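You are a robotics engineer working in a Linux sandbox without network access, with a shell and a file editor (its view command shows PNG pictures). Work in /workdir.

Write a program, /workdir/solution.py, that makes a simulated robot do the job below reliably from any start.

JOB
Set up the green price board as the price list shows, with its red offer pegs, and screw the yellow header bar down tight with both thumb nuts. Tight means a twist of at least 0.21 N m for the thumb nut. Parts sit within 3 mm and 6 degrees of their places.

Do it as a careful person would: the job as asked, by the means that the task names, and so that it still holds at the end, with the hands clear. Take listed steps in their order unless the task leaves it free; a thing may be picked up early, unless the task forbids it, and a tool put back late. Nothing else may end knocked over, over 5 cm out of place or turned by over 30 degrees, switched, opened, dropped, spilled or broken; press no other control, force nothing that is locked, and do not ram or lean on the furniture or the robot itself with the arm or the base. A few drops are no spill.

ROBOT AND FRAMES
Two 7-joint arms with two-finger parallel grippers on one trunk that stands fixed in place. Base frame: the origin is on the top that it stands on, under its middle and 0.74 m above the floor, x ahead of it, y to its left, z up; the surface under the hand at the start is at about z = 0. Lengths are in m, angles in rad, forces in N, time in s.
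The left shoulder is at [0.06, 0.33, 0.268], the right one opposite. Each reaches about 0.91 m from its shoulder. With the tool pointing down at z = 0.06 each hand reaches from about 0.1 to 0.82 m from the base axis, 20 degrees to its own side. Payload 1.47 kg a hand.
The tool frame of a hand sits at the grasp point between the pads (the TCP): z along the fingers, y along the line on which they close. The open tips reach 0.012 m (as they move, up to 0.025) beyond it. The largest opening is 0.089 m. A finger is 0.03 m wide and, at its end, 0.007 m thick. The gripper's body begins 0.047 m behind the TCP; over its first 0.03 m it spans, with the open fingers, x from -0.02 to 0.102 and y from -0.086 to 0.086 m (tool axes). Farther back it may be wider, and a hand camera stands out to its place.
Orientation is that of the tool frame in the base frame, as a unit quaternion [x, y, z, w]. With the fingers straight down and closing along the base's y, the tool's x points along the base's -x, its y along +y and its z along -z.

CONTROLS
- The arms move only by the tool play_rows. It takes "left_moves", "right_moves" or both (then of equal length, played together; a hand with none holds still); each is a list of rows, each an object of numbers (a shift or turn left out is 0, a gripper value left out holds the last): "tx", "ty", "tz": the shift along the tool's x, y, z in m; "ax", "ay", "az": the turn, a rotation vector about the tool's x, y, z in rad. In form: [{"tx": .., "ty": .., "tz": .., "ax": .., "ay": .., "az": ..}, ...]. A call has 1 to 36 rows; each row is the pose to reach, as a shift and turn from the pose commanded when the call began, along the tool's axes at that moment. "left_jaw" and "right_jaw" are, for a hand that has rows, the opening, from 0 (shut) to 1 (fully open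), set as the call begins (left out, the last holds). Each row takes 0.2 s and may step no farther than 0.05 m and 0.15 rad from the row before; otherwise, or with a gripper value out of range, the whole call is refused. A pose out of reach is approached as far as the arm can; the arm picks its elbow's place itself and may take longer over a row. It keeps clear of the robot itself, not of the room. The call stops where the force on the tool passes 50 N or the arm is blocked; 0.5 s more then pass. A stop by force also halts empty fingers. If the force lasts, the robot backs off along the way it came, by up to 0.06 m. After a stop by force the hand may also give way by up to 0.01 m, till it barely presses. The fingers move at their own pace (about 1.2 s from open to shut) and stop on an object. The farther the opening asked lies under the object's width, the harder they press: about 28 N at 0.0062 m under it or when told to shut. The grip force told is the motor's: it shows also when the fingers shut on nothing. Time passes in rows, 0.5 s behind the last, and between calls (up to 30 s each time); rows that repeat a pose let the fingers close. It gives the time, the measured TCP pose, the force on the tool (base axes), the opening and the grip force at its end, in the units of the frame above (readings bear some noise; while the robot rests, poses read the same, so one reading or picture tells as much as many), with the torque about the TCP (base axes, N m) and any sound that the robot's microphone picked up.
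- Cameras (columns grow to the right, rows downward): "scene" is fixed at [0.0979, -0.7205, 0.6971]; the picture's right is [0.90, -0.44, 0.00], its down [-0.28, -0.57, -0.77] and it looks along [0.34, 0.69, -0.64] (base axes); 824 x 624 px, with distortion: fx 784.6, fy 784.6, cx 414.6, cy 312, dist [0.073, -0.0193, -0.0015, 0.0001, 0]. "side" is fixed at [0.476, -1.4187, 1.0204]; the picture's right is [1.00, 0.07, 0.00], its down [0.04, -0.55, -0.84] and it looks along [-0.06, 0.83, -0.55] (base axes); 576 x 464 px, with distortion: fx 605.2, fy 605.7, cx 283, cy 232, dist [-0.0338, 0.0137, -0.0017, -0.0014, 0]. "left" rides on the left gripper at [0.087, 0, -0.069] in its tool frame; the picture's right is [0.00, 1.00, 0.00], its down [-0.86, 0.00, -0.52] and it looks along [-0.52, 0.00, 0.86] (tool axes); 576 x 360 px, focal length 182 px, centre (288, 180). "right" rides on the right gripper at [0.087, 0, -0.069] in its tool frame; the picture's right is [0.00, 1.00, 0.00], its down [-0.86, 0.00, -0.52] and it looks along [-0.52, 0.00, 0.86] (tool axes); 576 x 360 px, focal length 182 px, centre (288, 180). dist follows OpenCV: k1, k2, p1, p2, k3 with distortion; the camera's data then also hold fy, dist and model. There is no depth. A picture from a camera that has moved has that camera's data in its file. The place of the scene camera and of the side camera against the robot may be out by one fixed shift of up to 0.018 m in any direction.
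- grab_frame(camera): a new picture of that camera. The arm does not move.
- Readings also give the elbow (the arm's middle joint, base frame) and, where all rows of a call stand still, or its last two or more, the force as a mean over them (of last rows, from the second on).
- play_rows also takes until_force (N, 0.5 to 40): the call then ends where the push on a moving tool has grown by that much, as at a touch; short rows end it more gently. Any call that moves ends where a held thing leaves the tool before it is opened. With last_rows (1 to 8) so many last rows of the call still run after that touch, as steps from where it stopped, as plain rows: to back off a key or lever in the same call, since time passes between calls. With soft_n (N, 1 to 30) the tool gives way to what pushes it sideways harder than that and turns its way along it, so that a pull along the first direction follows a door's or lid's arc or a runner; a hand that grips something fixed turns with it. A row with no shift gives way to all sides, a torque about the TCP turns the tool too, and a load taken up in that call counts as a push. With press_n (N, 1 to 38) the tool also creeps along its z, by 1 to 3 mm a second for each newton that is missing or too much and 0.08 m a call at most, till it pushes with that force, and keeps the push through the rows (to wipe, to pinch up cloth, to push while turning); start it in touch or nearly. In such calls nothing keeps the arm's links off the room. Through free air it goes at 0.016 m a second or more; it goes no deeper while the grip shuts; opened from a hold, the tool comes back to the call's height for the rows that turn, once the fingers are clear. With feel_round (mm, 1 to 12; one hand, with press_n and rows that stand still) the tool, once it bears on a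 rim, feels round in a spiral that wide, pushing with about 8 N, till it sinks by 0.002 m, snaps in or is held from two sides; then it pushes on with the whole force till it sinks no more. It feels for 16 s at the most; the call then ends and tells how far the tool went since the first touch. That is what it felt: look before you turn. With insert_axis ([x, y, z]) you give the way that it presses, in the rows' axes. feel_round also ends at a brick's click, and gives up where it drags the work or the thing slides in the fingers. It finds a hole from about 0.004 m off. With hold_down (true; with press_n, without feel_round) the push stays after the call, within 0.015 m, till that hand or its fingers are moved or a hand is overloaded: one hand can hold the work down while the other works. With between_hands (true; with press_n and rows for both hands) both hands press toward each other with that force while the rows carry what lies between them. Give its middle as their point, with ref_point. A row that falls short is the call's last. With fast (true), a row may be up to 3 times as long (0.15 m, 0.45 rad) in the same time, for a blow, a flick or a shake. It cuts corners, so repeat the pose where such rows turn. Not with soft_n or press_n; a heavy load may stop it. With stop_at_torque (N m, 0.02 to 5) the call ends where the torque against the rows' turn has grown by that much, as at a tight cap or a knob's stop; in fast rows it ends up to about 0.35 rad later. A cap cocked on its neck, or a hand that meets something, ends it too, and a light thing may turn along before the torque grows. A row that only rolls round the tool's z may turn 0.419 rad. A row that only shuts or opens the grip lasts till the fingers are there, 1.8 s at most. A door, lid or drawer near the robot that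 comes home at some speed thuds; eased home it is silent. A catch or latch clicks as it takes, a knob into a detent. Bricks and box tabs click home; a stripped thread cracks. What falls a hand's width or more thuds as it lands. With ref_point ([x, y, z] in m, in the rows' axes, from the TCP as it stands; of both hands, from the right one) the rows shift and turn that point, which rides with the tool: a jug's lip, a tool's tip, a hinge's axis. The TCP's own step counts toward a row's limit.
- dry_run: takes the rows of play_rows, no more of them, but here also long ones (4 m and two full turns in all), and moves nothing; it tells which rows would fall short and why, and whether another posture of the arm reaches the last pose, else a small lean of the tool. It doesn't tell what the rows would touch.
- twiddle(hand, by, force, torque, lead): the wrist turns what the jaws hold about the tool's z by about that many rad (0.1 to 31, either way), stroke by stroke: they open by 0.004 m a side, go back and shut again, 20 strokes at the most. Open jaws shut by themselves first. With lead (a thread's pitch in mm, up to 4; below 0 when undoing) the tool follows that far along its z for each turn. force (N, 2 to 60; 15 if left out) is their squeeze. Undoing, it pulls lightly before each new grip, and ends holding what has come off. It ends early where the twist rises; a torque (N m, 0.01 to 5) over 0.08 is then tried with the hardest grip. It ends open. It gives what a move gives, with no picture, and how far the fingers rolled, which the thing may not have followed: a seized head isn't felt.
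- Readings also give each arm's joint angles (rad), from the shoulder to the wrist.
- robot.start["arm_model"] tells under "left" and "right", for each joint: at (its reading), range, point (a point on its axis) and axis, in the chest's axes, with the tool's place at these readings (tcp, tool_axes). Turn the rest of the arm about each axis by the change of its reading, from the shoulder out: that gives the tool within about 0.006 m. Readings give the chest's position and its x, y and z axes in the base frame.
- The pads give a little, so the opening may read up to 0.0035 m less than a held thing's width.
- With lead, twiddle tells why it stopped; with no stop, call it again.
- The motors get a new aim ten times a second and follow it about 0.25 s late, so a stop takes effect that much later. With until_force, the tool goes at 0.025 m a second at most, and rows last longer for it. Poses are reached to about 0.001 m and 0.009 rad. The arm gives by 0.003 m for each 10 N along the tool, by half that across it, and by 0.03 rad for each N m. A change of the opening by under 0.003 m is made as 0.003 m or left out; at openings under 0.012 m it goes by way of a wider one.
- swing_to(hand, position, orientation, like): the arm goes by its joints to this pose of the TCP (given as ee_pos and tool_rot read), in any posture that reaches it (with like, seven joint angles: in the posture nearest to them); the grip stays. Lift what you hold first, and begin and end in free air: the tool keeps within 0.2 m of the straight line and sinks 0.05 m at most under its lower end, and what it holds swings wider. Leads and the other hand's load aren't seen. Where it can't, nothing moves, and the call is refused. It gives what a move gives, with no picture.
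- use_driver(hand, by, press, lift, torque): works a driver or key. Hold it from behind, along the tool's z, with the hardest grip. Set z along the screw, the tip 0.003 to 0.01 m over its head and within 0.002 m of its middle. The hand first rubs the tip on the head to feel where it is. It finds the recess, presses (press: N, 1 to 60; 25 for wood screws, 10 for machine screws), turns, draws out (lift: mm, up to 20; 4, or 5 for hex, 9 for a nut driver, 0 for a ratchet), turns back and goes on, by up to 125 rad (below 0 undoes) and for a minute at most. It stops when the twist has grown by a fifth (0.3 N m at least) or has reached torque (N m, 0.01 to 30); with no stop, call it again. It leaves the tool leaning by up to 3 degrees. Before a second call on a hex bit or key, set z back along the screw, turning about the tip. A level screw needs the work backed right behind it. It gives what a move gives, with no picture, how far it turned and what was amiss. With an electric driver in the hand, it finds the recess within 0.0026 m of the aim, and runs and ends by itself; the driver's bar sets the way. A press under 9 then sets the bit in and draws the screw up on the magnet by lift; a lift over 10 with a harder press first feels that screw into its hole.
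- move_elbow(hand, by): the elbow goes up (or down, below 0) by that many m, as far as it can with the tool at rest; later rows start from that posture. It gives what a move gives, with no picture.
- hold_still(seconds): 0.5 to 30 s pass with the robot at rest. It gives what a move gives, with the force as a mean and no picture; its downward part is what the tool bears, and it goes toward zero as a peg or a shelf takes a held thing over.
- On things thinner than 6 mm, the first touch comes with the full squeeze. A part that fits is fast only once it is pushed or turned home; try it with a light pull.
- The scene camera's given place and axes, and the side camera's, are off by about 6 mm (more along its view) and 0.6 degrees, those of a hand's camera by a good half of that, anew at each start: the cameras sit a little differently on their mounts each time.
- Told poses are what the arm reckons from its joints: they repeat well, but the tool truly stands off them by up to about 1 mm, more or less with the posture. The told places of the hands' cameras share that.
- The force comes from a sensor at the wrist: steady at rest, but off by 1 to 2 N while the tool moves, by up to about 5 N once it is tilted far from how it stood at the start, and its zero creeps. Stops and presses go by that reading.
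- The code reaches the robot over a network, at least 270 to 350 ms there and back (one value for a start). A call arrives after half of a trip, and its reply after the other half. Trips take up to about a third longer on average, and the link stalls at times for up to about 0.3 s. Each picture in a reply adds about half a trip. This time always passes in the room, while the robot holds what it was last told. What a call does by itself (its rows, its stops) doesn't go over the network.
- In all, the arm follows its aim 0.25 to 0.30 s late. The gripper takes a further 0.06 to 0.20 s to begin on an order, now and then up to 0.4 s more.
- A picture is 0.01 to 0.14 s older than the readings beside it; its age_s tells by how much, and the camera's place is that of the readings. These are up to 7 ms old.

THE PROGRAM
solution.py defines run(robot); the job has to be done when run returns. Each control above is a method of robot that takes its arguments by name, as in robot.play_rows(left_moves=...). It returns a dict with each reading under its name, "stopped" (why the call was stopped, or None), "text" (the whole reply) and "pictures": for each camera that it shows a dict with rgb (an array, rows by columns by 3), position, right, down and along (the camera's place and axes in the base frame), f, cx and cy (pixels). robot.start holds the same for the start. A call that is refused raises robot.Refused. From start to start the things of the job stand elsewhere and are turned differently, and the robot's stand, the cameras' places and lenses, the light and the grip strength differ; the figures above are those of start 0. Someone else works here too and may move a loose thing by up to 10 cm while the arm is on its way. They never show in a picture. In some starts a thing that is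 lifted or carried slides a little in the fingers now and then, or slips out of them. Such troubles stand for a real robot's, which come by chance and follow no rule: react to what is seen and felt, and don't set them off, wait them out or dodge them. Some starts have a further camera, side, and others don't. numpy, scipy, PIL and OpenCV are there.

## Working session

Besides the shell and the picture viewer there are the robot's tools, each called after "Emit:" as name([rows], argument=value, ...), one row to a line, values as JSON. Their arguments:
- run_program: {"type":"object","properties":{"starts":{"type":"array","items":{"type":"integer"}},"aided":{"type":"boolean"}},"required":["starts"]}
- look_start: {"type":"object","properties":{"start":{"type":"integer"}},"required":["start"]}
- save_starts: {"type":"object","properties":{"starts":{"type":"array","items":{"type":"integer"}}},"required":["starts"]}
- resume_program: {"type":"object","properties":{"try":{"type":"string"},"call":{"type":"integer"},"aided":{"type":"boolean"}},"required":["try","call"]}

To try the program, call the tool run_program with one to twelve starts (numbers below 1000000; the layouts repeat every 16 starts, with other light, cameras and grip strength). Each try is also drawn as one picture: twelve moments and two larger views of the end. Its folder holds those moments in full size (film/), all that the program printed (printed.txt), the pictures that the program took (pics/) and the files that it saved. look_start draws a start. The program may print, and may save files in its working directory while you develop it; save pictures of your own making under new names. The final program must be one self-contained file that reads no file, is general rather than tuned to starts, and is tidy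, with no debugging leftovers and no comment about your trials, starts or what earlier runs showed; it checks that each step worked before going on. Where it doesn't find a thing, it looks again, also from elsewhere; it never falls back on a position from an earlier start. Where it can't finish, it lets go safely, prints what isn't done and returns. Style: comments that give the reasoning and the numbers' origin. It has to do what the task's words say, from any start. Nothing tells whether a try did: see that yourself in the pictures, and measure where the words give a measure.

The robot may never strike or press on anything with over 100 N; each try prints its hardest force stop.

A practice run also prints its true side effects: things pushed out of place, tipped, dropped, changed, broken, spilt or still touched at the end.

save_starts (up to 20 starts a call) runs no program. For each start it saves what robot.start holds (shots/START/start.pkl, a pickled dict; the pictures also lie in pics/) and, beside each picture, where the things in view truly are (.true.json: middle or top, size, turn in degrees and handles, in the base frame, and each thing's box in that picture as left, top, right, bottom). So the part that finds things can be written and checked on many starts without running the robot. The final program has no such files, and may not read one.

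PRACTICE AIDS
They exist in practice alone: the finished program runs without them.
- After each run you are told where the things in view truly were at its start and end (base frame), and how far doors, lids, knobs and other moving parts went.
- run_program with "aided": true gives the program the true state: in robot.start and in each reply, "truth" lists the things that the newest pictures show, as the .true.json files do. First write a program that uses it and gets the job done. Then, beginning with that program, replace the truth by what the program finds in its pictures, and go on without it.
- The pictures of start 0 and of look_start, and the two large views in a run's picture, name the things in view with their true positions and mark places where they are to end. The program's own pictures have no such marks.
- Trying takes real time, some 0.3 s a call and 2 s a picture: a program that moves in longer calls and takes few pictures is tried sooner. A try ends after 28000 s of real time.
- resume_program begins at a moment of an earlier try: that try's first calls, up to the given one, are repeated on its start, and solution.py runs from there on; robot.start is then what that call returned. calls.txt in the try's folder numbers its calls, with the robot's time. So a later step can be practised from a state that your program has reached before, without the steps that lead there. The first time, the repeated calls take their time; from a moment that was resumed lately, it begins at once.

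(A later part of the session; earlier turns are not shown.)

```bash
cd /workdir; cat src/10_geometry.py src/20_things.py
```

```text
import itertools
from collections import namedtuple

import cv2
import numpy as np
from scipy import ndimage
from scipy.linalg import block_diag
from scipy.spatial.transform import Rotation

MM = 0.001
inv = np.linalg.inv


class Trouble(Exception):
    """A step did not work out."""


class BoardTrouble(Trouble):
    """The board, or what is on it, is not as it was last seen."""


class Slipped(Trouble):
    """A part has left the fingers, at the pose that it bears."""

    def __init__(self, thing):
        super().__init__(f"the {thing.label} slipped out of the fingers")
        self.thing = thing


# --------------------------------------------------------------------------------------
# Poses are 4 x 4 matrices. A thing's own frame has its origin in the middle of its foot,
# x along the way its print reads, y toward the top of the print, and z up.
# --------------------------------------------------------------------------------------

def frame(position=(0, 0, 0), turn=(0, 0, 0)):
    pose = np.eye(4)
    pose[:3, :3] = Rotation.from_rotvec(turn).as_matrix()
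    pose[:3, 3] = position
    return pose


def from_axes(position, axes):
    return frame(position, Rotation.from_matrix(np.transpose(axes)).as_rotvec())


def flat(x, y, z=0.0, yaw=0.0):
    return frame((x, y, z), (0, 0, yaw))


def tool_pose(x, y, z, yaw, tilt=0.0):
    """Fingers down, the camera looking along yaw; tilt below 0 lifts its gaze."""
    return flat(x, y, z, yaw) @ np.diag([-1.0, 1, -1, 1]) @ frame(turn=(0, tilt, 0))


def lifted(pose, height):
    return frame((0, 0, height)) @ pose


def place(pose, points):
    return np.asarray(points) @ pose[:3, :3].T + pose[:3, 3]


def turn_of(pose):
    return Rotation.from_matrix(pose[..., :3, :3]).as_rotvec()


def yaw_of(pose):
    return np.arctan2(-pose[0, 1], pose[1, 1])


def wrap(angle):
    return (angle + np.pi) % (2 * np.pi) - np.pi


def length(vectors):
    return np.linalg.norm(vectors, axis=-1)


def unit(vectors):
    return vectors / np.maximum(length(vectors), 1e-12)[..., None]


def gap(a, b):
    """Distance and angle between two poses."""
    step = inv(a) @ b
    return length(step[:3, 3]), length(turn_of(step))


def line(a, b, step=0.02):
    """Poses on the straight way from a to b, without a."""
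    move = inv(a) @ b
    distance, angle = gap(a, b)
    count = int(max(distance / step, angle / 0.14)) + 1
    return np.array([a @ frame(move[:3, 3] * t, turn_of(move) * t)
                     for t in np.arange(1, count + 1) / count])


def grid(*axes):
    return np.stack(np.meshgrid(*axes, indexing="ij"), -1)


def box_corners(xs, ys, zs):
    return grid(xs, ys, zs).reshape(-1, 3)


# --------------------------------------------------------------------------------------
# The things of the job. Sizes come from fitting these shapes to close pictures of them.
# --------------------------------------------------------------------------------------

UP = np.array([0.0, 0.0, 1.0])


def oblong(x, y, z, width, depth):
    return np.array([(x + a * width / 2, y + b * depth / 2, z)
                     for a, b in ((-1, -1), (1, -1), (1, 1), (-1, 1))])


def circle(x, y, z, radius, count=24):
    angles = np.arange(count) * 2 * np.pi / count
    return np.stack([x + radius * np.cos(angles), y + radius * np.sin(angles), np.full(count, z)], 1)


def rim(corners, normal=UP):
    """Edges (start, end, normal on either side, smooth) of a figure on a level face."""
    return [(a, b, normal, normal, False) for a, b in zip(corners, np.roll(corners, -1, 0))]


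def prism(foot, top, smooth=False):
    """Edges of a prism; the upright ones of a smooth prism show only where it turns away."""
    lid = unit(np.cross(top[1] - top[0], top[2] - top[1]))
    sides = unit(np.cross(np.roll(foot, -1, 0) - foot, UP))
    edges = []
    for i in range(len(foot)):
        edges += [(top[i - 1], top[i], lid, sides[i - 1], False),
                  (foot[i - 1], foot[i], -UP, sides[i - 1], False),
                  (foot[i], top[i], sides[i - 1], sides[i], smooth)]
    return edges


class Shape:
    """A size in mm, and points spread along the edges that a picture can show."""

    def __init__(self, size, edges, spacing=2.0):
        self.size, self.edges = np.array(size) * MM, edges
        rows = []
        for a, b, one, other, smooth in edges:
            count = max(1, int(length(b - a) / spacing))
            rows += [np.r_[(a + t * (b - a)) * MM, unit(b - a), one, other, smooth]
                     for t in (np.arange(count) + 1) / (count + 1)]
        self.points, self.along, self.one, self.other, smooth = np.split(np.array(rows), [3, 6, 9, 12], 1)
        self.smooth = smooth[:, 0] > 0
        self.middle = UP * self.size[2] / 2

    def showing(self, eye, silhouette=False):
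        one, other = (((eye - self.points) * normal).sum(1) > 0 for normal in (self.one, self.other))
        return np.where(self.smooth | silhouette, one != other, one | other)


class Knob(Shape):
    """A round head on a thinner stem, which the head hides from above."""

    def __init__(self, width, top_width, height, stem_width, stem_height, marks=()):
        self.radius, self.neck = width / 2 * MM, stem_height * MM
        head = prism(circle(0, 0, stem_height, width / 2), circle(0, 0, height, top_width / 2), True)
        stem = prism(*(circle(0, 0, z, stem_width / 2, 12) for z in (0, stem_height)), True)
        super().__init__((width, width, height), head + stem[1::3] + stem[2::3] + list(marks))

    def showing(self, eye, silhouette=False):
        rays, below = eye - self.points, self.neck - self.points[:, 2]
        crossing = self.points + rays * (below / np.maximum(rays[:, 2], 1e-6))[:, None]
        return super().showing(eye, silhouette) & ((below < 1e-6) | (length(crossing[:, :2]) > self.radius))


def wedge(width):
    foot = oblong(0, 0, 0, width, 30)
    return Shape((width, 30, 32), prism(foot, foot + np.outer([20, 20, 32, 32], UP)))


ROWS, NAME_X, DIGIT_X, PEG_X = (22, -30, -82), -62, (-12, 19, 50), 83
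STUDS = ((-80, 87), (80, 87))
BOARD_TOP, POCKET_FLOOR, STUD_TOP = 18 * MM, 11 * MM, 45 * MM
POCKETS = [oblong(x, y, 18, width, depth) for y in ROWS for x, width, depth in
           [(NAME_X, 57.3, 31.2), (PEG_X, 13, 13)] + [(x, 27.3, 31.2) for x in DIGIT_X]]
BOARD = Shape((200, 218, 18), prism(oblong(0, 0, 0, 200, 218), oblong(0, 0, 18, 200, 218))
              + sum(map(rim, POCKETS), []), spacing=4)
STUD = Shape((8, 8, 27), prism(circle(0, 0, 10, 4), circle(0, 0, 26, 4), True))
NUMBER, NAME = wedge(26), wedge(56)
PEG = Knob(18.7, 18, 24, 11.2, 8)
NUT = Knob(27.4, 27.4, 16, 15.4, 4.6, rim(circle(0, 0, 16, 4.2, 12)) + rim(circle(0, 0, 0, 4.2, 12), -UP))
BAR = Shape((196, 30, 12), prism(oblong(0, 0, 0, 196, 30), oblong(0, 0, 12, 196, 30))
            + sum((rim(circle(x, 0, 12, 4.6, 16)) + rim(circle(x, 0, 0, 4.6, 16), -UP) for x, _ in STUDS), []), spacing=3)

# The upper faces alone: all that shows of a part among others on the board.
LIDS = {shape: Shape(shape.size / MM, [edge for edge in shape.edges if edge[2][2] > 0.9])
        for shape in (NUMBER, NAME, PEG, NUT, BAR)}

SLOPE = frame((0, 0, 26 * MM), (np.arctan2(12, 30), 0, 0))  # a block's printed face


def rests(shape):
    """The ways in which a part can lie on the table, upright first."""
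    quarter = np.pi / 2
    if isinstance(shape, Knob):
        turns = [(0, 0, 0), (0, 2 * quarter, 0), (0, quarter, 0)]
    elif shape is BAR:
        turns = [(0, 0, 0), (2 * quarter, 0, 0), (quarter, 0, 0)]
    else:
        turns = [(0, 0, 0), (2 * quarter - turn_of(SLOPE)[0], 0, 0), *circle(0, 0, 0, quarter, 4)]
    for turn in turns:
        points = place(frame(turn=turn), shape.points)
        yield frame(-np.r_[(points.min(0) + points.max(0))[:2] / 2, points[:, 2].min()], turn)


# The price list leans back by 30 degrees. On its sheet, x runs to the right from the middle
# and y up from the foot; the picture of the board has three rows of tiles and a header.
LEAN = frame(turn=(np.radians(60), 0, 0))
LIST_ROWS, LIST_NAME_X, LIST_DIGIT_X, LIST_PEG_X = (161, 101.8, 42.6), -142, (-85.2, -50, -14.8), 22.5
LIST_PANEL, LIST_HEADER = oblong(-71.5, 135.5, 0, 227, 247), oblong(-71.5, 232.5, 0, 220, 35)
LIST_TILES = [oblong(x, y, 0, width, 41.5) for y in LIST_ROWS for x, width in
              [(LIST_NAME_X, 64)] + [(x, 31.3) for x in LIST_DIGIT_X]]
SHEET = Shape((420, 302, 4), sum(map(rim, LIST_TILES + [LIST_PANEL]), []), spacing=6)

# A box that takes up room: the pose of its middle, and half its size.
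Box = namedtuple("Box", "pose half")


class Thing:
    """A part; score tells how well it matched a picture, and seen_from how far off that was taken."""

    def __init__(self, label, shape, pose, score=0.0, seen_from=0.0):
        self.label, self.shape, self.pose, self.score, self.seen_from = label, shape, pose, score, seen_from

    def box(self):
        return Box(self.pose @ frame(self.shape.middle), self.shape.size / 2)

    def middle(self):
        return self.box().pose[:3, 3]

    def carried(self, pose):
        """The same part, in the frame in which its own frame has that pose."""
        return Thing(self.label, self.shape, pose @ self.pose)

    def stands(self):
        """Upright on the table, as all parts are at the start."""
        return self.pose[2, 2] > 0.99 and abs(self.pose[2, 3]) < 3 * MM

    def overlaps(self, other):
        return min(distance_to(self.box(), other.middle()), distance_to(other.box(), self.middle())) < 6 * MM


def sheet_box(sheet):
    return Box(sheet @ frame((0, SHEET.size[1] / 2, -SHEET.size[2] / 2)), SHEET.size / 2)


def distance_to(box, points):
    """Distance of points from a box; below 0 inside it."""
    beyond = np.abs(place(inv(box.pose), points)) - box.half
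    return length(np.maximum(beyond, 0)) + np.minimum(beyond.max(-1), 0)


def hull_of(box, margin=0.0):
    return place(box.pose, box_corners(*np.outer(box.half + margin, (-1, 1))))


# --------------------------------------------------------------------------------------
# The hand, in the tool's frame, as measured in pictures taken by the other hand
# --------------------------------------------------------------------------------------

FULL_OPENING = 0.089


def tip_reach(opening):
    """The fingers swing on 55 mm links: their tips reach 25 mm beyond the TCP, and 12 mm when open."""
    return np.sqrt(0.055 ** 2 - (opening / 2 - 0.009) ** 2) - 0.0299


def finger_boxes(opening):
    """Tip, shank and knuckle of both fingers, each as its ranges in x, y and z."""
    tip, pad = tip_reach(opening), opening / 2
    parts = [(0.015, 0.0, 0.007, 0.0, 0.009), (0.015, 0.0, 0.013, 0.009, 0.045),
             (0.013, 0.0, 0.030, 0.045, 0.060), (0.008, 0.0, 0.050, 0.058, 0.095)]
    return [((-x, x), (side * (pad + inner), side * (pad + outer)), (tip - low, tip - high))
            for side in (-1, 1) for x, inner, outer, low, high in parts]


def hand_points(opening):
    """Points on the fingers, the body, the camera and the box opposite to it."""
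    points = []
    for index, (xs, ys, zs) in enumerate(finger_boxes(opening)):
        across, up = ((11, 2), (11, 4), (3, 2), (2, 3))[index % 4]
        points.append(box_corners(np.linspace(*xs, across), ys, np.linspace(*zs, up)))
    points += [box_corners((-0.02, 0.02), (-0.04, 0, 0.04), [-0.047]),
               box_corners((-0.034, 0.034), (-0.052, 0, 0.052), (-0.062, -0.11)),
               box_corners((0.074, 0.09), (-0.014, 0.014), [-0.06]),
               box_corners([0.106], (-0.014, 0.014), (-0.075, -0.1)),
               box_corners([-0.06], (-0.017, 0.017), (-0.08, -0.13))]
    return np.vstack(points)
```

```bash
cd /workdir; cat src/50_arm.py src/60_room.py
```

```text
# --------------------------------------------------------------------------------------
# The arms
# --------------------------------------------------------------------------------------

class Arm:
    """One arm: its kinematics, the room that it takes up, and its moves."""

    def __init__(self, robot, side):
        self.robot, self.side, self.reading = robot, side, robot.start
        model = robot.start["arm_model"][side]
        chest = from_axes(robot.start["chest position"], robot.start["chest axes"])
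        self.zero, self.limits = np.array(model["at"]), np.array(model["range"])
        self.points = place(chest, model["point"])
        self.axes = unit(np.array(model["axis"]) @ chest[:3, :3].T)
        self.tool = chest @ from_axes(model["tcp"], model["tool_axes"])
        self.base = self.points[0, :2]
        self.sign = np.sign(self.base[1])
        self.aim = self.measured()
        self.resting = self.joints()  # its posture while the other arm works
        self.held = None              # the part between its fingers, in the tool's frame
        self.least_opening = 0.0      # below this, the fingers have lost that part
        self.trail = []               # the ways that it has come since it last rested
        camera = robot.start["pictures"][side]
        self.mount = inv(self.aim) @ from_axes(camera["position"], [camera[way] for way in ("right", "down", "along")])

    def read(self, name):
        return self.reading[f"{self.side}_{name}"]

    def measured(self):
        return frame(self.read("ee_pos"), Rotation.from_quat(self.read("tool_rot")).as_rotvec())

    def joints(self):
        return np.array(self.read("joint angles"))

    def forward(self, angles):
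        """Tool poses, joint points and joint axes for rows of joint angles."""
        moved = np.tile(np.eye(4), (len(angles), 1, 1))
        points, axes = [], []
        for point, axis, angle in zip(self.points, self.axes, (angles - self.zero).T):
            points.append(moved[:, :3, :3] @ point + moved[:, :3, 3])
            axes.append(moved[:, :3, :3] @ axis)
            joint = np.tile(np.eye(4), (len(angles), 1, 1))
            joint[:, :3, :3] = Rotation.from_rotvec(angle[:, None] * axis).as_matrix()
            joint[:, :3, 3] = point - joint[:, :3, :3] @ point
            moved = moved @ joint
        return moved @ self.tool, np.stack(points, 1), np.stack(axes, 1)

    def roll_sense(self):
        """1 if a roll about the tool's z winds the last joint up, else -1."""
        return np.sign(self.axes[6] @ self.tool[:3, 2])

    def bearing(self, poses):
        offset = poses[..., :2, 3] - self.base
        return np.arctan2(offset[..., 1], offset[..., 0])

    def inverse(self, poses):
        """Joint angles with the elbow right above the arm's line, and their room to the limits."""
        angles = np.tile([0.0, 0.1, 0.0, 2.1, 0.0, 1.0, 0.0], (len(poses), 1))
        angles[:, 0] = self.axes[0, 2] * wrap(self.bearing(poses)
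                                              - self.bearing(self.forward(angles[:1])[0]))
        tools, _, axes = self.forward(angles)
        roll = np.arctan2(-poses[:, 0, 1], poses[:, 1, 1]) - np.arctan2(-tools[:, 0, 1], tools[:, 1, 1])
        angles[:, 6] = np.sign(axes[:, 6, 2]) * roll
        free = [0, 1, 3, 4, 5, 6]
        for _ in range(25):
            tools, points, axes = self.forward(angles)
            turn = turn_of(poses[:, :3, :3] @ tools[:, :3, :3].transpose(0, 2, 1))
            error = np.hstack([poses[:, :3, 3] - tools[:, :3, 3], 0.3 * turn])
            if length(error).max() < 0.5 * MM:
                break
            rates = np.concatenate([np.cross(axes, tools[:, None, :3, 3] - points), 0.3 * axes], 2)[:, free]
            step = np.linalg.solve(rates @ rates.transpose(0, 2, 1) + 1e-4 * np.eye(6),
                                   rates @ error[..., None])[..., 0]
            angles[:, free] += step / np.maximum(1, np.abs(step).max(1, keepdims=True) / 0.4)
        angles[:, 6] = wrap(angles[:, 6])
        spare = np.minimum(angles - self.limits[:, 0], self.limits[:, 1] - angles)
        # Near the end of its last joint the arm swings its elbow aside, so that one keeps more.
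        spare[:, 6] -= 0.15
        return angles, np.where(length(error) < MM, spare.min(1), -1.0)

    def balls(self, angles):
        """Balls (centres, radii) round the upper arm, forearm, wrist and gripper body.

        The motor housings stand out to one side of the shoulder and the elbow; both sides
        are covered, since the two arms are not built as mirror images.
        """
        tools, points, axes = self.forward(angles)
        shoulder, elbow, wrist, flange = points[:, 0], points[:, 3], points[:, 4], points[:, 6]
        down = tools[:, :3, 2]
        centres = [shoulder + side * 0.07 * axes[:, 1] for side in (-1, 1)]
        centres += [shoulder + t * (elbow - shoulder) for t in (0.35, 0.65)]
        centres += [elbow + side * 0.06 * axes[:, 3] for side in (-1, 1)]
        centres += [elbow + t * (wrist - elbow) for t in (0.25, 0.5, 0.75)]
        centres += [wrist + side * 0.04 * axes[:, 5] for side in (-1, 1)]
        centres += [flange + reach * down for reach in (-0.097, -0.05, 0.0, 0.04)]
        radii = [0.055] * 2 + [0.07] * 2 + [0.055] * 2 + [0.075, 0.06, 0.05] + [0.048] * 2 + [0.05] * 4
        return np.stack(centres, 1), np.array(radii)

    def sweep(self, start, roll, goal):
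        """Poses from start to goal, round the arm's own column, turning the way the wrist can.

        roll is the last joint's angle at the start.
        """
        ends = []
        for pose in (start, goal):
            yaw = yaw_of(pose)
            ends.append([length(pose[:2, 3] - self.base), self.bearing(pose), pose[2, 3], yaw,
                         *turn_of(inv(tool_pose(0, 0, 0, yaw)) @ pose)])
        first, change = np.array(ends[0]), np.diff(ends, axis=0)[0]
        angles, _ = self.inverse(goal[None])
        rough = change[1] + np.sign(self.forward(angles)[2][0, 6, 2]) * (angles[0, 6] - roll)
        change[3] = rough + wrap(change[3] - rough)
        way = length([change[0], change[1] * max(ends[0][0], ends[1][0]), change[2]])
        count = int(max(way / 0.035, (abs(change[3]) + length(change[4:])) / 0.14)) + 1
        poses = []
        for t in np.arange(1, count + 1) / count:
            radius, bearing, z, yaw, *lean = first + t * change
            x, y = self.base + radius * np.array([np.cos(bearing), np.sin(bearing)])
            poses.append(tool_pose(x, y, z, yaw) @ frame(turn=lean))
        return np.array(poses)

    def rows(self, poses):
        steps = inv(self.aim) @ poses
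        turns = turn_of(steps)
        # Past half a turn a rotation vector flips, and the robot would go the other way round.
        for before, turn in zip(turns, turns[1:]):
            if length(turn - before) > np.pi:
                turn -= 2 * np.pi * unit(turn)
        return [dict(zip(("tx", "ty", "tz", "ax", "ay", "az"), map(float, row)))
                for row in np.hstack([steps[:, :3, 3], turns])]

    def play(self, rows, goal, opening=None, **options):
        """Play rows that end at goal, and keep track of the pose that is then commanded."""
        if opening is not None:
            options[f"{self.side}_jaw"] = min(1.0, opening / FULL_OPENING)
        try:
            self.reading = self.robot.play_rows(**{f"{self.side}_moves": rows}, **options)
        except self.robot.Refused as refusal:
            raise Trouble(f"a move was refused: {refusal}")
        # The tool goes in steps of about 1 mm and 0.009 rad, so a smaller miss is half chance;
        # a larger one means that the commanded pose itself is no longer the goal.
        miss = inv(goal) @ self.measured()
        shift, turn = miss[:3, 3], turn_of(miss)
        self.aim = goal @ frame(np.where(np.abs(shift) > MM, shift, shift / 2),
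                                np.where(np.abs(turn) > 0.009, turn, turn / 2))
        if self.reading["stopped"] and "force on the tool changed" not in self.reading["stopped"]: log("  stopped", self.reading["stopped"][:150])  #DBG
        if self.held and (self.read("opening") < self.least_opening or "left the tool" in str(self.reading["stopped"])):
            fallen, self.held = self.held.carried(self.measured()), None
            raise Slipped(fallen)
        return length(shift) < 4 * MM and length(turn) < 0.04

    def follow(self, poses, **options):
        """Go through the poses and settle; False where the tool was stopped or fell short."""
        poses = np.concatenate([poses, poses[-1:]])
        for part in np.array_split(poses, -(-len(poses) // 20)):
            if not self.play(self.rows(part), part[-1], **options) or self.reading["stopped"]:
                return False
        return True

    def move(self, goal, step=0.02, **options):
        return self.follow(line(self.aim, goal, step), **options)

    def stay(self, rows=1, **options):
        return self.play([{"tx": 0.0}] * rows, self.aim, **options)

    def roll(self, angle, step=0.4, **options):
        """Turn about the tool's own z; rows that do nothing else may be 0.419 rad long."""
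        count = int(abs(angle) / step) + 1
        for part in np.array_split(np.full(count, angle / count), -(-count // 36)):
            rows = [{"az": float(turn)} for turn in part.cumsum()]
            self.play(rows, self.aim @ flat(0, 0, 0, part.sum()), **options)
            if self.reading["stopped"]:
                return False
        return True

    def set_opening(self, opening):
        self.stay(opening=opening)
        return self.read("opening")

    def look(self):
        picture = self.robot.grab_frame(camera=self.side)["pictures"][self.side]
        return View(picture, self.measured(), self.read("opening"), self.mount)

    def can_follow(self, poses):
        """Ask the robot itself, which knows its own body, whether it reaches all the poses."""
        picked = poses[np.linspace(0, len(poses) - 1, min(len(poses), 20)).round().astype(int)]
        try:
            reply = self.robot.dry_run(**{f"{self.side}_moves": self.rows(picked)})
        except self.robot.Refused:
            return False
        if "fall short" in reply["text"]: log("  dry run", reply["text"][:300])  #DBG
        return "fall short" not in reply["text"]

    def raise_elbow(self):
        """The collision model has the elbow right above the arm's line, its highest place."""
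        nominal = self.forward(self.inverse(self.aim[None])[0])[1][0, 3]
        astray = length(nominal - self.forward(self.joints()[None])[1][0, 3]) > 0.04
        if astray:
            self.reading = self.robot.move_elbow(hand=self.side, by=0.3)
        return astray


# --------------------------------------------------------------------------------------
# What stands where, and which moves keep clear of it
# --------------------------------------------------------------------------------------

# The trunk's post, its plate and its mast, each as the two ends of an axis and a radius.
TRUNK = [((0, 0, 0), (0, 0, 0.06), 0.045), ((-0.09, 0, 0.105), (0.05, 0, 0.105), 0.03),
         ((0, 0, 0.11), (-0.13, 0, 0.7), 0.03)]


def distance_to_rod(a, b, radius, points):
    a, b = np.array(a), np.array(b)
    along = np.clip((points - a) @ (b - a) / ((b - a) @ (b - a)), 0, 1)
    return length(points - a - along[..., None] * (b - a)) - radius


class Room:
    """The price list, the board, the parts, and a map of how high anything else may stand."""

    CELL = 0.012

    def __init__(self, arms):
        self.arms, self.sheet, self.board = arms, None, None
        self.loose = []    # parts that lie about, in the base frame
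        self.mounted = []  # parts that are in place, in the board's frame
        self.lost = []     # parts that are no longer where they were, at their last known poses
        self.voxels = grid(np.arange(-0.1, 0.95, self.CELL), np.arange(-0.85, 0.85, self.CELL),
                           np.arange(0.045, 0.3, 0.025))
        self.free = np.zeros(self.voxels.shape[:3], bool)
        self.heights = np.zeros(self.voxels.shape[:2])
        self.bare = np.zeros(self.voxels.shape[:2], bool)

    def parts(self):
        """All known parts and the studs, in the base frame."""
        studs = [Thing("stud", STUD, flat(x * MM, y * MM, BOARD_TOP)) for x, y in STUDS]
        return self.loose + [each.carried(self.board) for each in studs + self.mounted]

    def board_box(self):
        return Thing("board", BOARD, self.board).box()

    def blockers(self):
        """What may hide the table and the parts that stand on it."""
        return [sheet_box(self.sheet)] + [each.box() for each in self.parts() if not each.stands()]

    def mask_for(self, view, thing):
        """The pixels in which nothing that is nearer to the camera hides a thing."""
        distance = length(thing.middle() - view.eye) - 0.01
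        nearer = [each.box() for each in self.parts() if length(each.middle() - view.eye) < distance]
        return view.open_pixels([sheet_box(self.sheet)] + nearer)

    def lookup(self, chart, points):
        cells = np.round((points[..., :2] - self.voxels[0, 0, 0, :2]) / self.CELL).astype(int)
        cells = np.clip(cells, 0, np.array(chart.shape) - 1)
        return chart[cells[..., 0], cells[..., 1]]

    def height_at(self, points):
        return self.lookup(self.heights, points)

    def table_tint(self, view):
        """The table's colour, as it is round the board and where it was seen bare."""
        rings = place(self.board, np.vstack([circle(0, 0, 0, radius, 60) for radius in (0.16, 0.2, 0.25)]))
        points = np.vstack([rings, self.voxels[self.bare, 0][::7] * (1, 1, 0)])
        points = points[view.sample(view.open_pixels([sheet_box(self.sheet), self.board_box()]), points, 0) > 0]
        return np.median(view.sample(view.tint, points), 0) if len(points) > 30 else np.full(2, np.inf)

    def carve(self, view):
        """Air is free wherever a picture shows bare table, or the board, behind it."""
        mask = view.open_pixels([sheet_box(self.sheet)])
        # The table's tint varies by about 0.1 under shadows and glare; white and grey lie 0.2 off.
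        tints = cv2.GaussianBlur(view.tint, (0, 0), 0.9) - self.table_tint(view)
        bare = np.uint8((np.abs(tints) < (0.12, 0.16)).all(2))
        floor = self.voxels[:, :, 0] * (1, 1, 0)
        self.bare |= (view.sample(bare * mask, floor, 0) > 0) & (length(floor - view.eye) < 0.45)
        view.paint(bare, hull_of(self.board_box()))
        bare = cv2.erode(bare * mask, np.ones((4, 4), np.uint8))
        self.free |= (view.sample(bare, self.voxels, 0) > 0) & (self.voxels[..., 2] < view.eye[2] - 0.02)
        # Things stand on the table, so each column is taken up to its lowest free level.
        lowest = self.free.argmax(2)
        heights = np.where(self.free.any(2), self.voxels[0, 0, lowest, 2] * (lowest > 0), 0.29)
        self.heights = ndimage.maximum_filter(heights, 3)

    def confirm(self, views, thing):
        """Fit a loose part where it is thought to be; False only if the pictures show it gone."""
        masks = [self.mask_for(view, thing) for view in views]
        freedom = freedom_of(thing.shape) if abs(thing.pose[2, 2]) > 0.99 else ON_TABLE
        found = fit(views, masks, thing.shape, thing.pose, freedom, (3, 2, 1.2))
        distance = min(length(thing.middle() - view.eye) for view in views)
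        if found.count > 30 and found.support > 0.65 and distance < thing.seen_from:
            thing.pose, thing.seen_from = found.pose, distance
        if found.count > 30 and found.support < 0.65: log("  confirm", thing.label, "%.2f" % found.support, found.count, xyz(thing.pose))  #DBG
        return found.count < 30 or found.support > 0.45

    def note(self, view):
        """Bring the loose parts up to date with a picture."""
        self.carve(view)
        mask = view.open_pixels(self.blockers())
        seen = [thing for thing in self.loose if length(thing.middle() - view.eye) < 0.45
                and view.sample(mask, thing.middle(), 0) and thing.stands()]
        found = find_parts(view, seen, self.blockers(), self.board_box())
        for old in list(self.loose):
            distance = length(old.middle() - view.eye)
            same = [new for new in found if new.overlaps(old)]
            if same and (not old.stands() or old.seen_from < 0.8 * distance and gap(old.pose, same[0].pose)[0] < 8 * MM):
                found = [new for new in found if new not in same]
            elif same and same[0].label == old.label:
                old.pose, old.seen_from = same[0].pose, distance
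                found.remove(same[0])
            elif same:
                self.loose.remove(old)
            elif distance < 0.22 and not self.confirm([view], old):
                self.loose.remove(old)
                self.lost.append(old)
        for new in found:
            # A part that someone has moved turns up within 10 cm of where it was.
            known = [old for old in self.lost if old.label == new.label and gap(old.pose, new.pose)[0] < 0.13]
            self.lost = [old for old in self.lost if old not in known[:1]]
        self.loose += found

    def room_at(self, points):
        """How far the table is bare round points on it."""
        rooms = [self.lookup(ndimage.distance_transform_edt(self.bare) * self.CELL, points),
                 distance_to(sheet_box(self.sheet), points) - 0.05]
        return np.min(rooms + [distance_to(box, points) for box in self.boxes()], 0)

    def free_spots(self):
        """Places on the table with 4.5 cm of nothing round them, those between the arms first."""
        spots = self.voxels[self.bare, 0] * (1, 1, 0)
        spots = spots[self.room_at(spots) > 0.045]
        while len(spots):
            best = spots[length(spots - (0.33, 0, 0)).argmin()]
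            yield best
            spots = spots[length(spots - best) > 0.1]

    def boxes(self, ignore=None):
        return [self.board_box()] + [thing.box() for thing in self.parts() if thing is not ignore]

    def judge(self, arm, poses, opening, held=None, ignore=None):
        """Room to spare (below 0: not to be done) and the share of the hand that may meet clutter."""
        angles, spare = arm.inverse(poses)
        if spare.min() < 0.02:
            return -1.0, 1.0
        points = hand_points(opening)
        if held is not None:
            points = np.vstack([points, place(held.pose, held.shape.points[::4])])
        hand = points @ poses[:, :3, :3].transpose(0, 2, 1) + poses[:, None, :3, 3]
        balls, radii = arm.balls(angles)
        # The first six balls are the shoulder, the upper arm and the elbow.
        spots = np.concatenate([hand, balls[:, 6:]], 1)
        sizes = np.r_[np.zeros(len(points)), radii[6:]]
        rods = TRUNK + [((*each.base, 0), (*each.base, 0.27), 0.052) for each in self.arms]
        rooms = [(distance_to_rod(*rod, spots) - sizes).min() for rod in rods] + [hand[..., 2].min() - MM]
        other, = (each for each in self.arms if each is not arm)
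        far, far_radii = other.balls(other.resting[None])
        rooms.append((length(balls[:, :, None] - far) - radii[:, None] - far_radii).min() - 0.03)
        if self.sheet is not None:
            rooms.append((distance_to(sheet_box(self.sheet), spots) - sizes).min() - 0.006)
            low = hand[hand[..., 2] < 0.1]
            rooms += [distance_to(box, low).min(initial=1) - MM for box in self.boxes(ignore)]
        crowded = self.height_at(spots) > spots[..., 2] - sizes
        return min(rooms), crowded.mean(1).max()

    def routes(self, arm, goal):
        """Ways to a goal, the shorter first: straight, or by way of higher and freer poses."""
        def stops(pose):
            x, y = arm.base + 0.3 * unit(pose[:2, 3] - arm.base)
            return [[]] + [[lifted(pose, z - pose[2, 3])] for z in (0.17, 0.25, 0.34) if z > pose[2, 3] + 0.02] \
                + [[tool_pose(x, y, z, yaw_of(pose))] for z in (0.2, 0.34)]

        ways = [[arm.aim] + first + last + [goal] for first in stops(arm.aim) for last in stops(goal)]
        for way in sorted(ways, key=lambda poses: sum(gap(a, b)[0] + 0.01 for a, b in zip(poses, poses[1:]))):
            rolls = np.r_[arm.joints()[6], arm.inverse(np.array(way[1:]))[0][:, 6]]
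            yield np.vstack([arm.sweep(a, roll, b) for a, roll, b in zip(way, rolls, way[1:])])

    def clear_routes(self, arm, goal, opening):
        """The ways to a goal that touch nothing known: the uncrowded ones first, the others after."""
        room, allowed = self.judge(arm, goal[None], opening, arm.held)
        if room < 0:
            return
        # The way out of a tight place can be no better than that place.
        room, crowding = self.judge(arm, arm.aim[None], opening, arm.held)
        least, allowed = (min(0, room), max(allowed, crowding)) if room > -1 else (0, allowed)
        crowded = []
        for poses in self.routes(arm, goal):
            room, crowding = self.judge(arm, poses[min(1, len(poses) - 1):], opening, arm.held)
            if room >= least and crowding <= allowed:
                yield poses
            elif room >= least:
                crowded.append((crowding, poses))
        yield from (poses for _, poses in sorted(crowded, key=lambda each: each[0]))
```

```bash
cd /workdir; cat src/70_hands.py
```

```text
# --------------------------------------------------------------------------------------
# Grips
# --------------------------------------------------------------------------------------

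# pose is the tool's in the part's frame; flaw counts against it when grips are compared.
Grip = namedtuple("Grip", "pose width flaw")

HOVER = 0.065  # lifts a held part's foot 2 cm above the studs and all that is on the board
SPARE = 0.008  # the fingers come down this much wider than a part, and let go by as much
MOST_DROP = 0.005  # leaning fingers may reach lower than the part, which is then let go this high at most
TIGHT = 0.30   # N m: the 0.21 that are asked for, and a margin for the wrist sensor's errors


def behind_tips(width):
    """From the fingertips back to the TCP."""
    return frame((0, 0, -tip_reach(width)))


def placing_grips(shape):
    """Upright grips that fit between the rows, the fingertips 3 mm above the board at the end."""
    tips, width = {PEG: 9.5, NUT: 5.0, BAR: 3.2}.get(shape, 10.2) * MM, shape.size[1]
    yaws = (0, np.pi) if shape in LETTERING else np.arange(12) * np.pi / 6
    return [Grip(tool_pose(0, 0, tips, yaw) @ behind_tips(width), width, 0) for yaw in yaws]


def rolled(shape, rest, pose):
    """A way to rest, in which a round part is turned about its axis till a tool pose is on top."""
    return rest if shape in LETTERING else rest @ flat(0, 0, 0, -np.arctan2(pose[1, 2], pose[0, 2]))


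def shifting_grips(thing, rest, boxes):
    """Grips, leaning ones too, that suit both the way a part lies and the way it is to rest."""
    shape, boxes = thing.shape, [box for box in boxes if distance_to(box, thing.middle()) < 0.16]
    # Heights on the part's axis, for fingers from above and from below, and how far (mm) past
    # them the fingertips may go. A round head is squeezed out unless 4 mm of its axis are gripped.
    if shape in LETTERING:
        cores, depths, steps = [min(shape.size[2] / 2, 13 * MM)] * 2, (4, 1, -2, -5)[:3 if shape is BAR else 4], 4
    else:
        cores, depths, steps = (shape.size[2] - 4 * MM, shape.neck + 4 * MM), (6, 4, 2, 1, 0), 12
    for along, yaw, tilt in itertools.product((0, -0.035, 0.035, -0.065, 0.065) if shape is BAR else [0],
                                              np.arange(steps) * 2 * np.pi / steps, np.arange(24) * np.pi / 12):
        centred = tool_pose(along, 0, cores[int(np.cos(tilt) < 0)], yaw, tilt)
        width = np.abs(centred[:2, 1]) @ shape.size[:2] if shape in LETTERING else shape.size[0]
        resting = rolled(shape, rest, centred)
        slants = np.array([thing.pose[2, :3], resting[2, :3]]) @ centred[:3, :3]
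        if width < 0.06 and (np.abs(slants[:, 1]) < (0.75, 0.05)).all() and slants[:, 2].max() < -0.4:
            hand = np.vstack([hand_points(width), hand_points(width + SPARE)])
            grips = []
            for x, depth in itertools.product(range(-10, 11, 2), depths):
                pose = centred @ frame((x * MM, 0, depth * MM)) @ behind_tips(width)
                drop = max(0, 1.5 * MM - place(resting @ pose, hand)[:, 2].min())
                if drop < MOST_DROP and place(thing.pose @ pose, hand)[:, 2].min() > 2 * MM:
                    grips.append(Grip(pose, width, 0.1 * abs(x) + 0.2 * (depths[0] - depth) + drop / MM + 30 * abs(along)))
            yield from itertools.islice((grip for grip in sorted(grips, key=lambda each: each.flaw) if all(
                distance_to(box, place(thing.pose @ grip.pose, hand)).min() > 1.5 * MM for box in boxes)), 1)


def off_table(pose, width):
    """A pose at which to let go, raised a little if the fingers would else touch the table."""
    return lifted(pose, np.clip(1.5 * MM - place(pose, hand_points(width))[:, 2].min(), 0, MOST_DROP))


def clear_of(pose):
    """The pose from which the tool comes to a grasp: back along the fingers, and HOVER higher."""
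    back = pose @ frame((0, 0, -0.04))
    return lifted(back, pose[2, 3] + HOVER - back[2, 3])


# --------------------------------------------------------------------------------------
# Looking, picking up, putting in and screwing down
# --------------------------------------------------------------------------------------

class Hands:
    """The two arms at work in the room, one at a time."""

    def __init__(self, robot):
        self.arms = [Arm(robot, "left"), Arm(robot, "right")]
        self.room = Room(self.arms)
        self.active = None

    def use(self, arm):
        if self.active not in (arm, None):
            self.park(self.active)
        self.active = arm

    def park(self, arm):
        """High up beside its own shoulder, where it is out of the other arm's way."""
        while not any(self.go(arm, tool_pose(x, arm.sign * 0.5, 0.35, -arm.sign * np.pi / 4)) for x in (0.23, 0.28)):
            if not arm.trail:
                raise Trouble(f"the {arm.side} arm found no way out")
            way = arm.trail.pop()[::-1]
            arm.follow(np.vstack([line(arm.aim, way[0]), way]))
        arm.resting, arm.trail, self.active = arm.joints(), [], None

    def go(self, arm, goal, opening=None):
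        """Travel through free air. False if there is no way; Trouble if the arm was stopped."""
        routes = self.room.clear_routes(arm, goal, max(opening or 0, arm.read("opening")))
        poses = next(filter(arm.can_follow, itertools.islice(routes, 5)), None)
        if poses is None:
            log("  no route", arm.side, xyz(arm.aim), xyz(goal))  #DBG
            return False
        start = arm.aim
        if not arm.follow(poses, opening=opening):
            raise Trouble(f"the {arm.side} arm did not get through")
        arm.trail.append(np.vstack([start[None], poses]))
        if arm.raise_elbow():
            arm.move(goal)
        return True

    def look(self, arm):
        view = arm.look()
        keep(self, arm, view)  #DBG
        return view

    def look_from(self, arm, poses):
        """A picture from the first of the poses that is in the clear; or None."""
        for pose in poses:
            room, crowding = self.room.judge(arm, pose[None], FULL_OPENING)
            if room > 0.008 and crowding == 0:
                self.use(arm)
                if self.go(arm, pose, FULL_OPENING):
                    return self.look(arm)

    def arms_for(self, point):
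        """Both arms, the one first that has a point nearer to the middle of its reach."""
        return sorted(self.arms, key=lambda arm: abs(length(arm.base - point[:2]) - 0.4) - 0.1 * (arm is self.active))

    def look_round(self, point, arms=None):
        """Pictures of a point from up to six sides, about 30 degrees off the vertical."""
        views = {}
        for arm in arms or self.arms_for(point):
            for k in (k for k in range(6) if not views.get(k)):
                bearing = k * np.pi / 3
                x, y, _ = point + 0.09 * np.array([np.cos(bearing), np.sin(bearing), 0])
                views[k] = self.look_from(arm, [tool_pose(x, y, z, bearing + turn) for z in ((0.13, 0.17)[k % 2], 0.22)
                                                for turn in (np.pi / 2, -np.pi / 2, np.pi)])
            if sum(map(bool, views.values())) >= 4:
                break
        return list(filter(None, views.values()))

    def refit_board(self, views, held=None):
        """The board slides under a few newtons, so it is measured anew before each use."""
        room = self.room
        blockers = room.blockers() + [thing.box() for thing in room.loose + [held] if thing]
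        masks = [view.open_pixels(blockers) for view in views]
        found = fit(views, masks, BOARD, room.board, ON_TABLE, (3, 2, 1.2))
        if found.support < 0.6:
            found = fit(views, masks, BOARD, room.board, ON_TABLE, (20, 12, 8, 5, 3, 2, 1.2))
        log("  board", xyz(inv(room.board) @ found.pose), "%.2f" % found.support, found.count)  #DBG
        if found.support < 0.6 or found.count < 25:
            raise BoardTrouble("the board is not where it was")
        room.board = found.pose
        # With its posture, the arm's reckoning of the camera is out by up to 1 mm and 0.006 rad.
        # The board is level, so where it seems not to be, the camera is put right.
        for view, mask in zip(views, masks):
            seeming = fit([view], [mask], BOARD, room.board, (MM,) * 3 + (0.005,) * 3, (2, 1.2)).pose
            view.seat(inv(view.tool) @ room.board @ inv(seeming) @ view.camera)

    def close_on(self, arm, grasp, width):
        """Come down to a grasp and shut the fingers; if they find no such width, back off again."""
        found = arm.move(grasp, until_force=8) and arm.set_opening(0)
        log("  grip", found, xyz(inv(grasp) @ arm.measured()))  #DBG
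        # The pads give by up to 3.5 mm.
        if -3.5 * MM < found - width < 2 * MM:
            return True
        arm.set_opening(max(width, found) + SPARE)
        arm.move(clear_of(grasp))
        return False

    def pick(self, arm, thing, grip):
        """Take a part that has just been seen from above, and lift it."""
        grasp = thing.pose @ grip.pose
        way = line(clear_of(grasp), grasp)
        if self.room.judge(arm, way, grip.width + SPARE, ignore=thing)[0] < 0 or not arm.can_follow(way):
            raise Trouble(f"the fingers do not fit round the {thing.label}")
        arm.move(way[0])
        self.room.loose.remove(thing)
        if not self.close_on(arm, grasp, grip.width):
            self.room.lost.append(thing)
            raise Trouble(f"the fingers did not close on the {thing.label}")
        # The pads centre the part between them and square it up, but leave the rest as it was.
        held = inv(grip.pose)
        held[[0, 2], 3] = (inv(arm.measured()) @ thing.pose)[[0, 2], 3]
        arm.held, arm.least_opening = Thing(thing.label, thing.shape, held), arm.read("opening") - 6 * MM
        arm.move(clear_of(grasp))

    def measure_hold(self, arm, view):
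        """Find the part between the pads, where it may have slid or swung."""
        held, tips = arm.held.carried(view.tool), view.tool @ inv(behind_tips(view.opening))
        # The camera looks between the fingers, so they hide nothing of what they hold.
        masks = [view.open_pixels()]
        view.paint(masks[0], hull_of(held.box(), 10 * MM))

        def best_fit(swings, give):
            starts = [tips @ frame((x, 0, z), (0, swing, 0)) @ inv(tips) @ held.pose
                      for x, z, swing in box_corners((-0.005, 0, 0.005), (0, 0.005, 0.01), swings)]
            best = max((fit([view], masks, held.shape, pose, (0.01, 0.001, 0.01, 0.003, give, 0.01),
                            (4, 3, 2, 1.2), axes=view.tool[:3, :3]) for pose in starts), key=lambda each: each.support)
            # Judged by its size alone, a part shows 1 % farther from the camera than it is.
            best.pose[:3, 3] += 0.01 * (view.eye - best.pose[:3, 3])
            return best

        # One picture tells depth and tilt poorly, so a slide or a swing is believed only if it is plain.
        found = fit([view], masks, held.shape, held.pose, freedom_of(held.shape), (3, 2, 1.2))
        slid, swung = best_fit([0], 0.01), best_fit((-0.3, -0.15, 0.15, 0.3), 0.2)
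        log("  in hand", *[x for f in (found, slid, swung) for x in ((inv(view.tool) @ f.pose - arm.held.pose)[:3, 3] * 1000, "%.1f" % ((turn_of(f.pose @ inv(held.pose)) @ view.tool[:3, :3])[1] * 57.3), "%.2f |" % f.support)])  #DBG
        if swung.support > max(found.support, slid.support) + 0.15 and swung.pose[:3, 2] @ held.pose[:3, 2] < np.cos(0.05):
            log("  SWUNG")  #DBG
            found = swung
        elif slid.support > found.support + 0.08 and not -1.5 * MM < slid.pose[2, 3] - held.pose[2, 3] < 2.5 * MM:
            log("  SLID")  #DBG
            found = slid
        if found.support < 0.5:
            raise Trouble(f"the {held.label} is not in the hand as it should be")
        arm.held.pose = inv(view.tool) @ found.pose

    def hover(self, arm, spot):
        """Bring the held part above a spot on the board; returns the tool's pose that puts it there."""
        def goal():
            return self.room.board @ spot @ inv(arm.held.pose)

        if not self.go(arm, lifted(goal(), HOVER + 0.005 - spot[2, 3])):
            raise Trouble(f"there is no way to the place of the {arm.held.label}")
        view = self.look(arm)
        self.refit_board([view], arm.held.carried(view.tool))
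        self.measure_hold(arm, view)
        if self.room.judge(arm, lifted(goal(), MM)[None], view.opening)[0] < 0:
            raise Trouble(f"the fingers do not fit at the place of the {arm.held.label}")
        # Seen aslant, the pockets' rims show 0.6 mm nearer to the camera than the parts feel them.
        return goal() @ frame((-0.6 * MM, 0, 0))

    def lower(self, arm, goal, margin):
        """Go down until something is touched, slowly from a margin above the goal on."""
        above = lifted(goal, margin)
        arm.follow(np.vstack([line(arm.aim, above), line(above, lifted(goal, -2 * MM), 3 * MM)]), until_force=4)

    def insert(self, arm, slot, spot):
        """Put the held part into its slot, and feel that it is all the way down."""
        rim = slot.entry - spot[2, 3]
        for _ in range(3):
            goal = self.hover(arm, spot)
            self.lower(arm, goal, rim + 6 * MM)
            arm.stay(5, press_n=6)
            log("  press", xyz(inv(goal) @ arm.measured()), np.array(arm.read("force")) @ goal[:3, :3])  #DBG
            for feel in (2, 3, None):
                height = arm.measured()[2, 3] - goal[2, 3]
                if height < slot.slack:
                    return
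                if height > rim + 5 * MM:
                    raise BoardTrouble(f"something is in the way of the {slot.label}")
                if feel:
                    arm.stay(2, press_n=8, feel_round=feel)
                    log("  feel", xyz(inv(goal) @ arm.measured()), np.array(arm.read("force")) @ goal[:3, :3])  #DBG
            arm.move(lifted(arm.aim, rim + 0.02 - height))
        raise BoardTrouble(f"the {slot.label} does not go into its place")

    def let_go(self, arm):
        arm.held = None
        arm.set_opening(arm.read("opening") + SPARE)
        arm.move(clear_of(arm.aim))

    def set_down(self, arm, pose):
        """Stand or lay the held part on the table. False if there is no way there."""
        goal = off_table(pose @ inv(arm.held.pose), arm.read("opening"))
        if not self.go(arm, clear_of(goal)):
            return False
        self.lower(arm, goal, 0.012)
        log("  set down", xyz(inv(goal) @ arm.measured()))  #DBG
        # An early touch means that the part was not held as thought, so it may come to lie otherwise.
        kept = self.room.loose if arm.measured()[2, 3] - goal[2, 3] < 6 * MM else self.room.lost
        kept.append(Thing(arm.held.label, arm.held.shape, squared(arm.held.shape, pose), seen_from=1.0))
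        self.let_go(arm)
        return True

    def stroke_range(self, arm):
        """How far the tool can roll from where it is, back (below 0) and forth."""
        ends = []
        for way in (-0.15, 0.15):
            poses = np.array([arm.aim @ flat(0, 0, 0, way * k) for k in range(1, 22)])
            count = next((k for k, pose in enumerate(poses)
                          if self.room.judge(arm, pose[None], NUT.size[0] + SPARE)[0] < 0
                          or abs(arm.joints()[6] + arm.roll_sense() * way * (k + 1)) > 2.8), len(poses))
            while count and not arm.can_follow(poses[:count]):
                count = max(0, count - 3)
            ends.append(way * count)
        return ends

    def screw_down(self, arm):
        """Turn the nut between the open fingers down its stud, stroke by stroke, and tighten it."""
        home = arm.aim
        back, forth = self.stroke_range(arm)
        log("  strokes", back, forth)  #DBG
        if forth - back < 1.2:
            raise Trouble("there is no room to turn the nut")

        def regrip():
            """Wind back and grip anew; returns the sensor's reading of no twist."""
            arm.set_opening(NUT.size[0] + SPARE)
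            arm.roll(-((yaw_of(home) - yaw_of(arm.aim) - back + 0.3) % (2 * np.pi) - 0.3))
            arm.move(tool_pose(*home[:3, 3], yaw_of(arm.aim)))
            zero = arm.read("ft_torque")[2]
            if abs(arm.set_opening(0) - NUT.size[0]) > 4 * MM:
                raise Trouble("the nut is not between the fingers")
            return zero

        # The nut has 7.5 mm to go, six turns of the usual 1.25 mm thread. The hand follows it with
        # a light push, and turns slowly because a stop takes effect 0.25 s late.
        for _ in range(int(9 * 2 * np.pi / (forth - back)) + 3):
            regrip()
            free = arm.roll(forth - back, 0.12, press_n=2, stop_at_torque=0.12)
            log("  stroke", xyz(arm.measured()), arm.read("ft_torque"), arm.read("opening"))  #DBG
            if not free:
                zero = regrip()
                twists = []  #DBG
                for _ in range(30):
                    arm.roll(0.04)
                    twists.append(round(arm.read("ft_torque")[2] - zero, 2))  #DBG
                    if arm.read("ft_torque")[2] - zero >= TIGHT:
                        log("  tight", twists, xyz(arm.measured()))  #DBG
                        return
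                log("  not tight", twists)  #DBG
        raise Trouble("the nut does not come tight")
```

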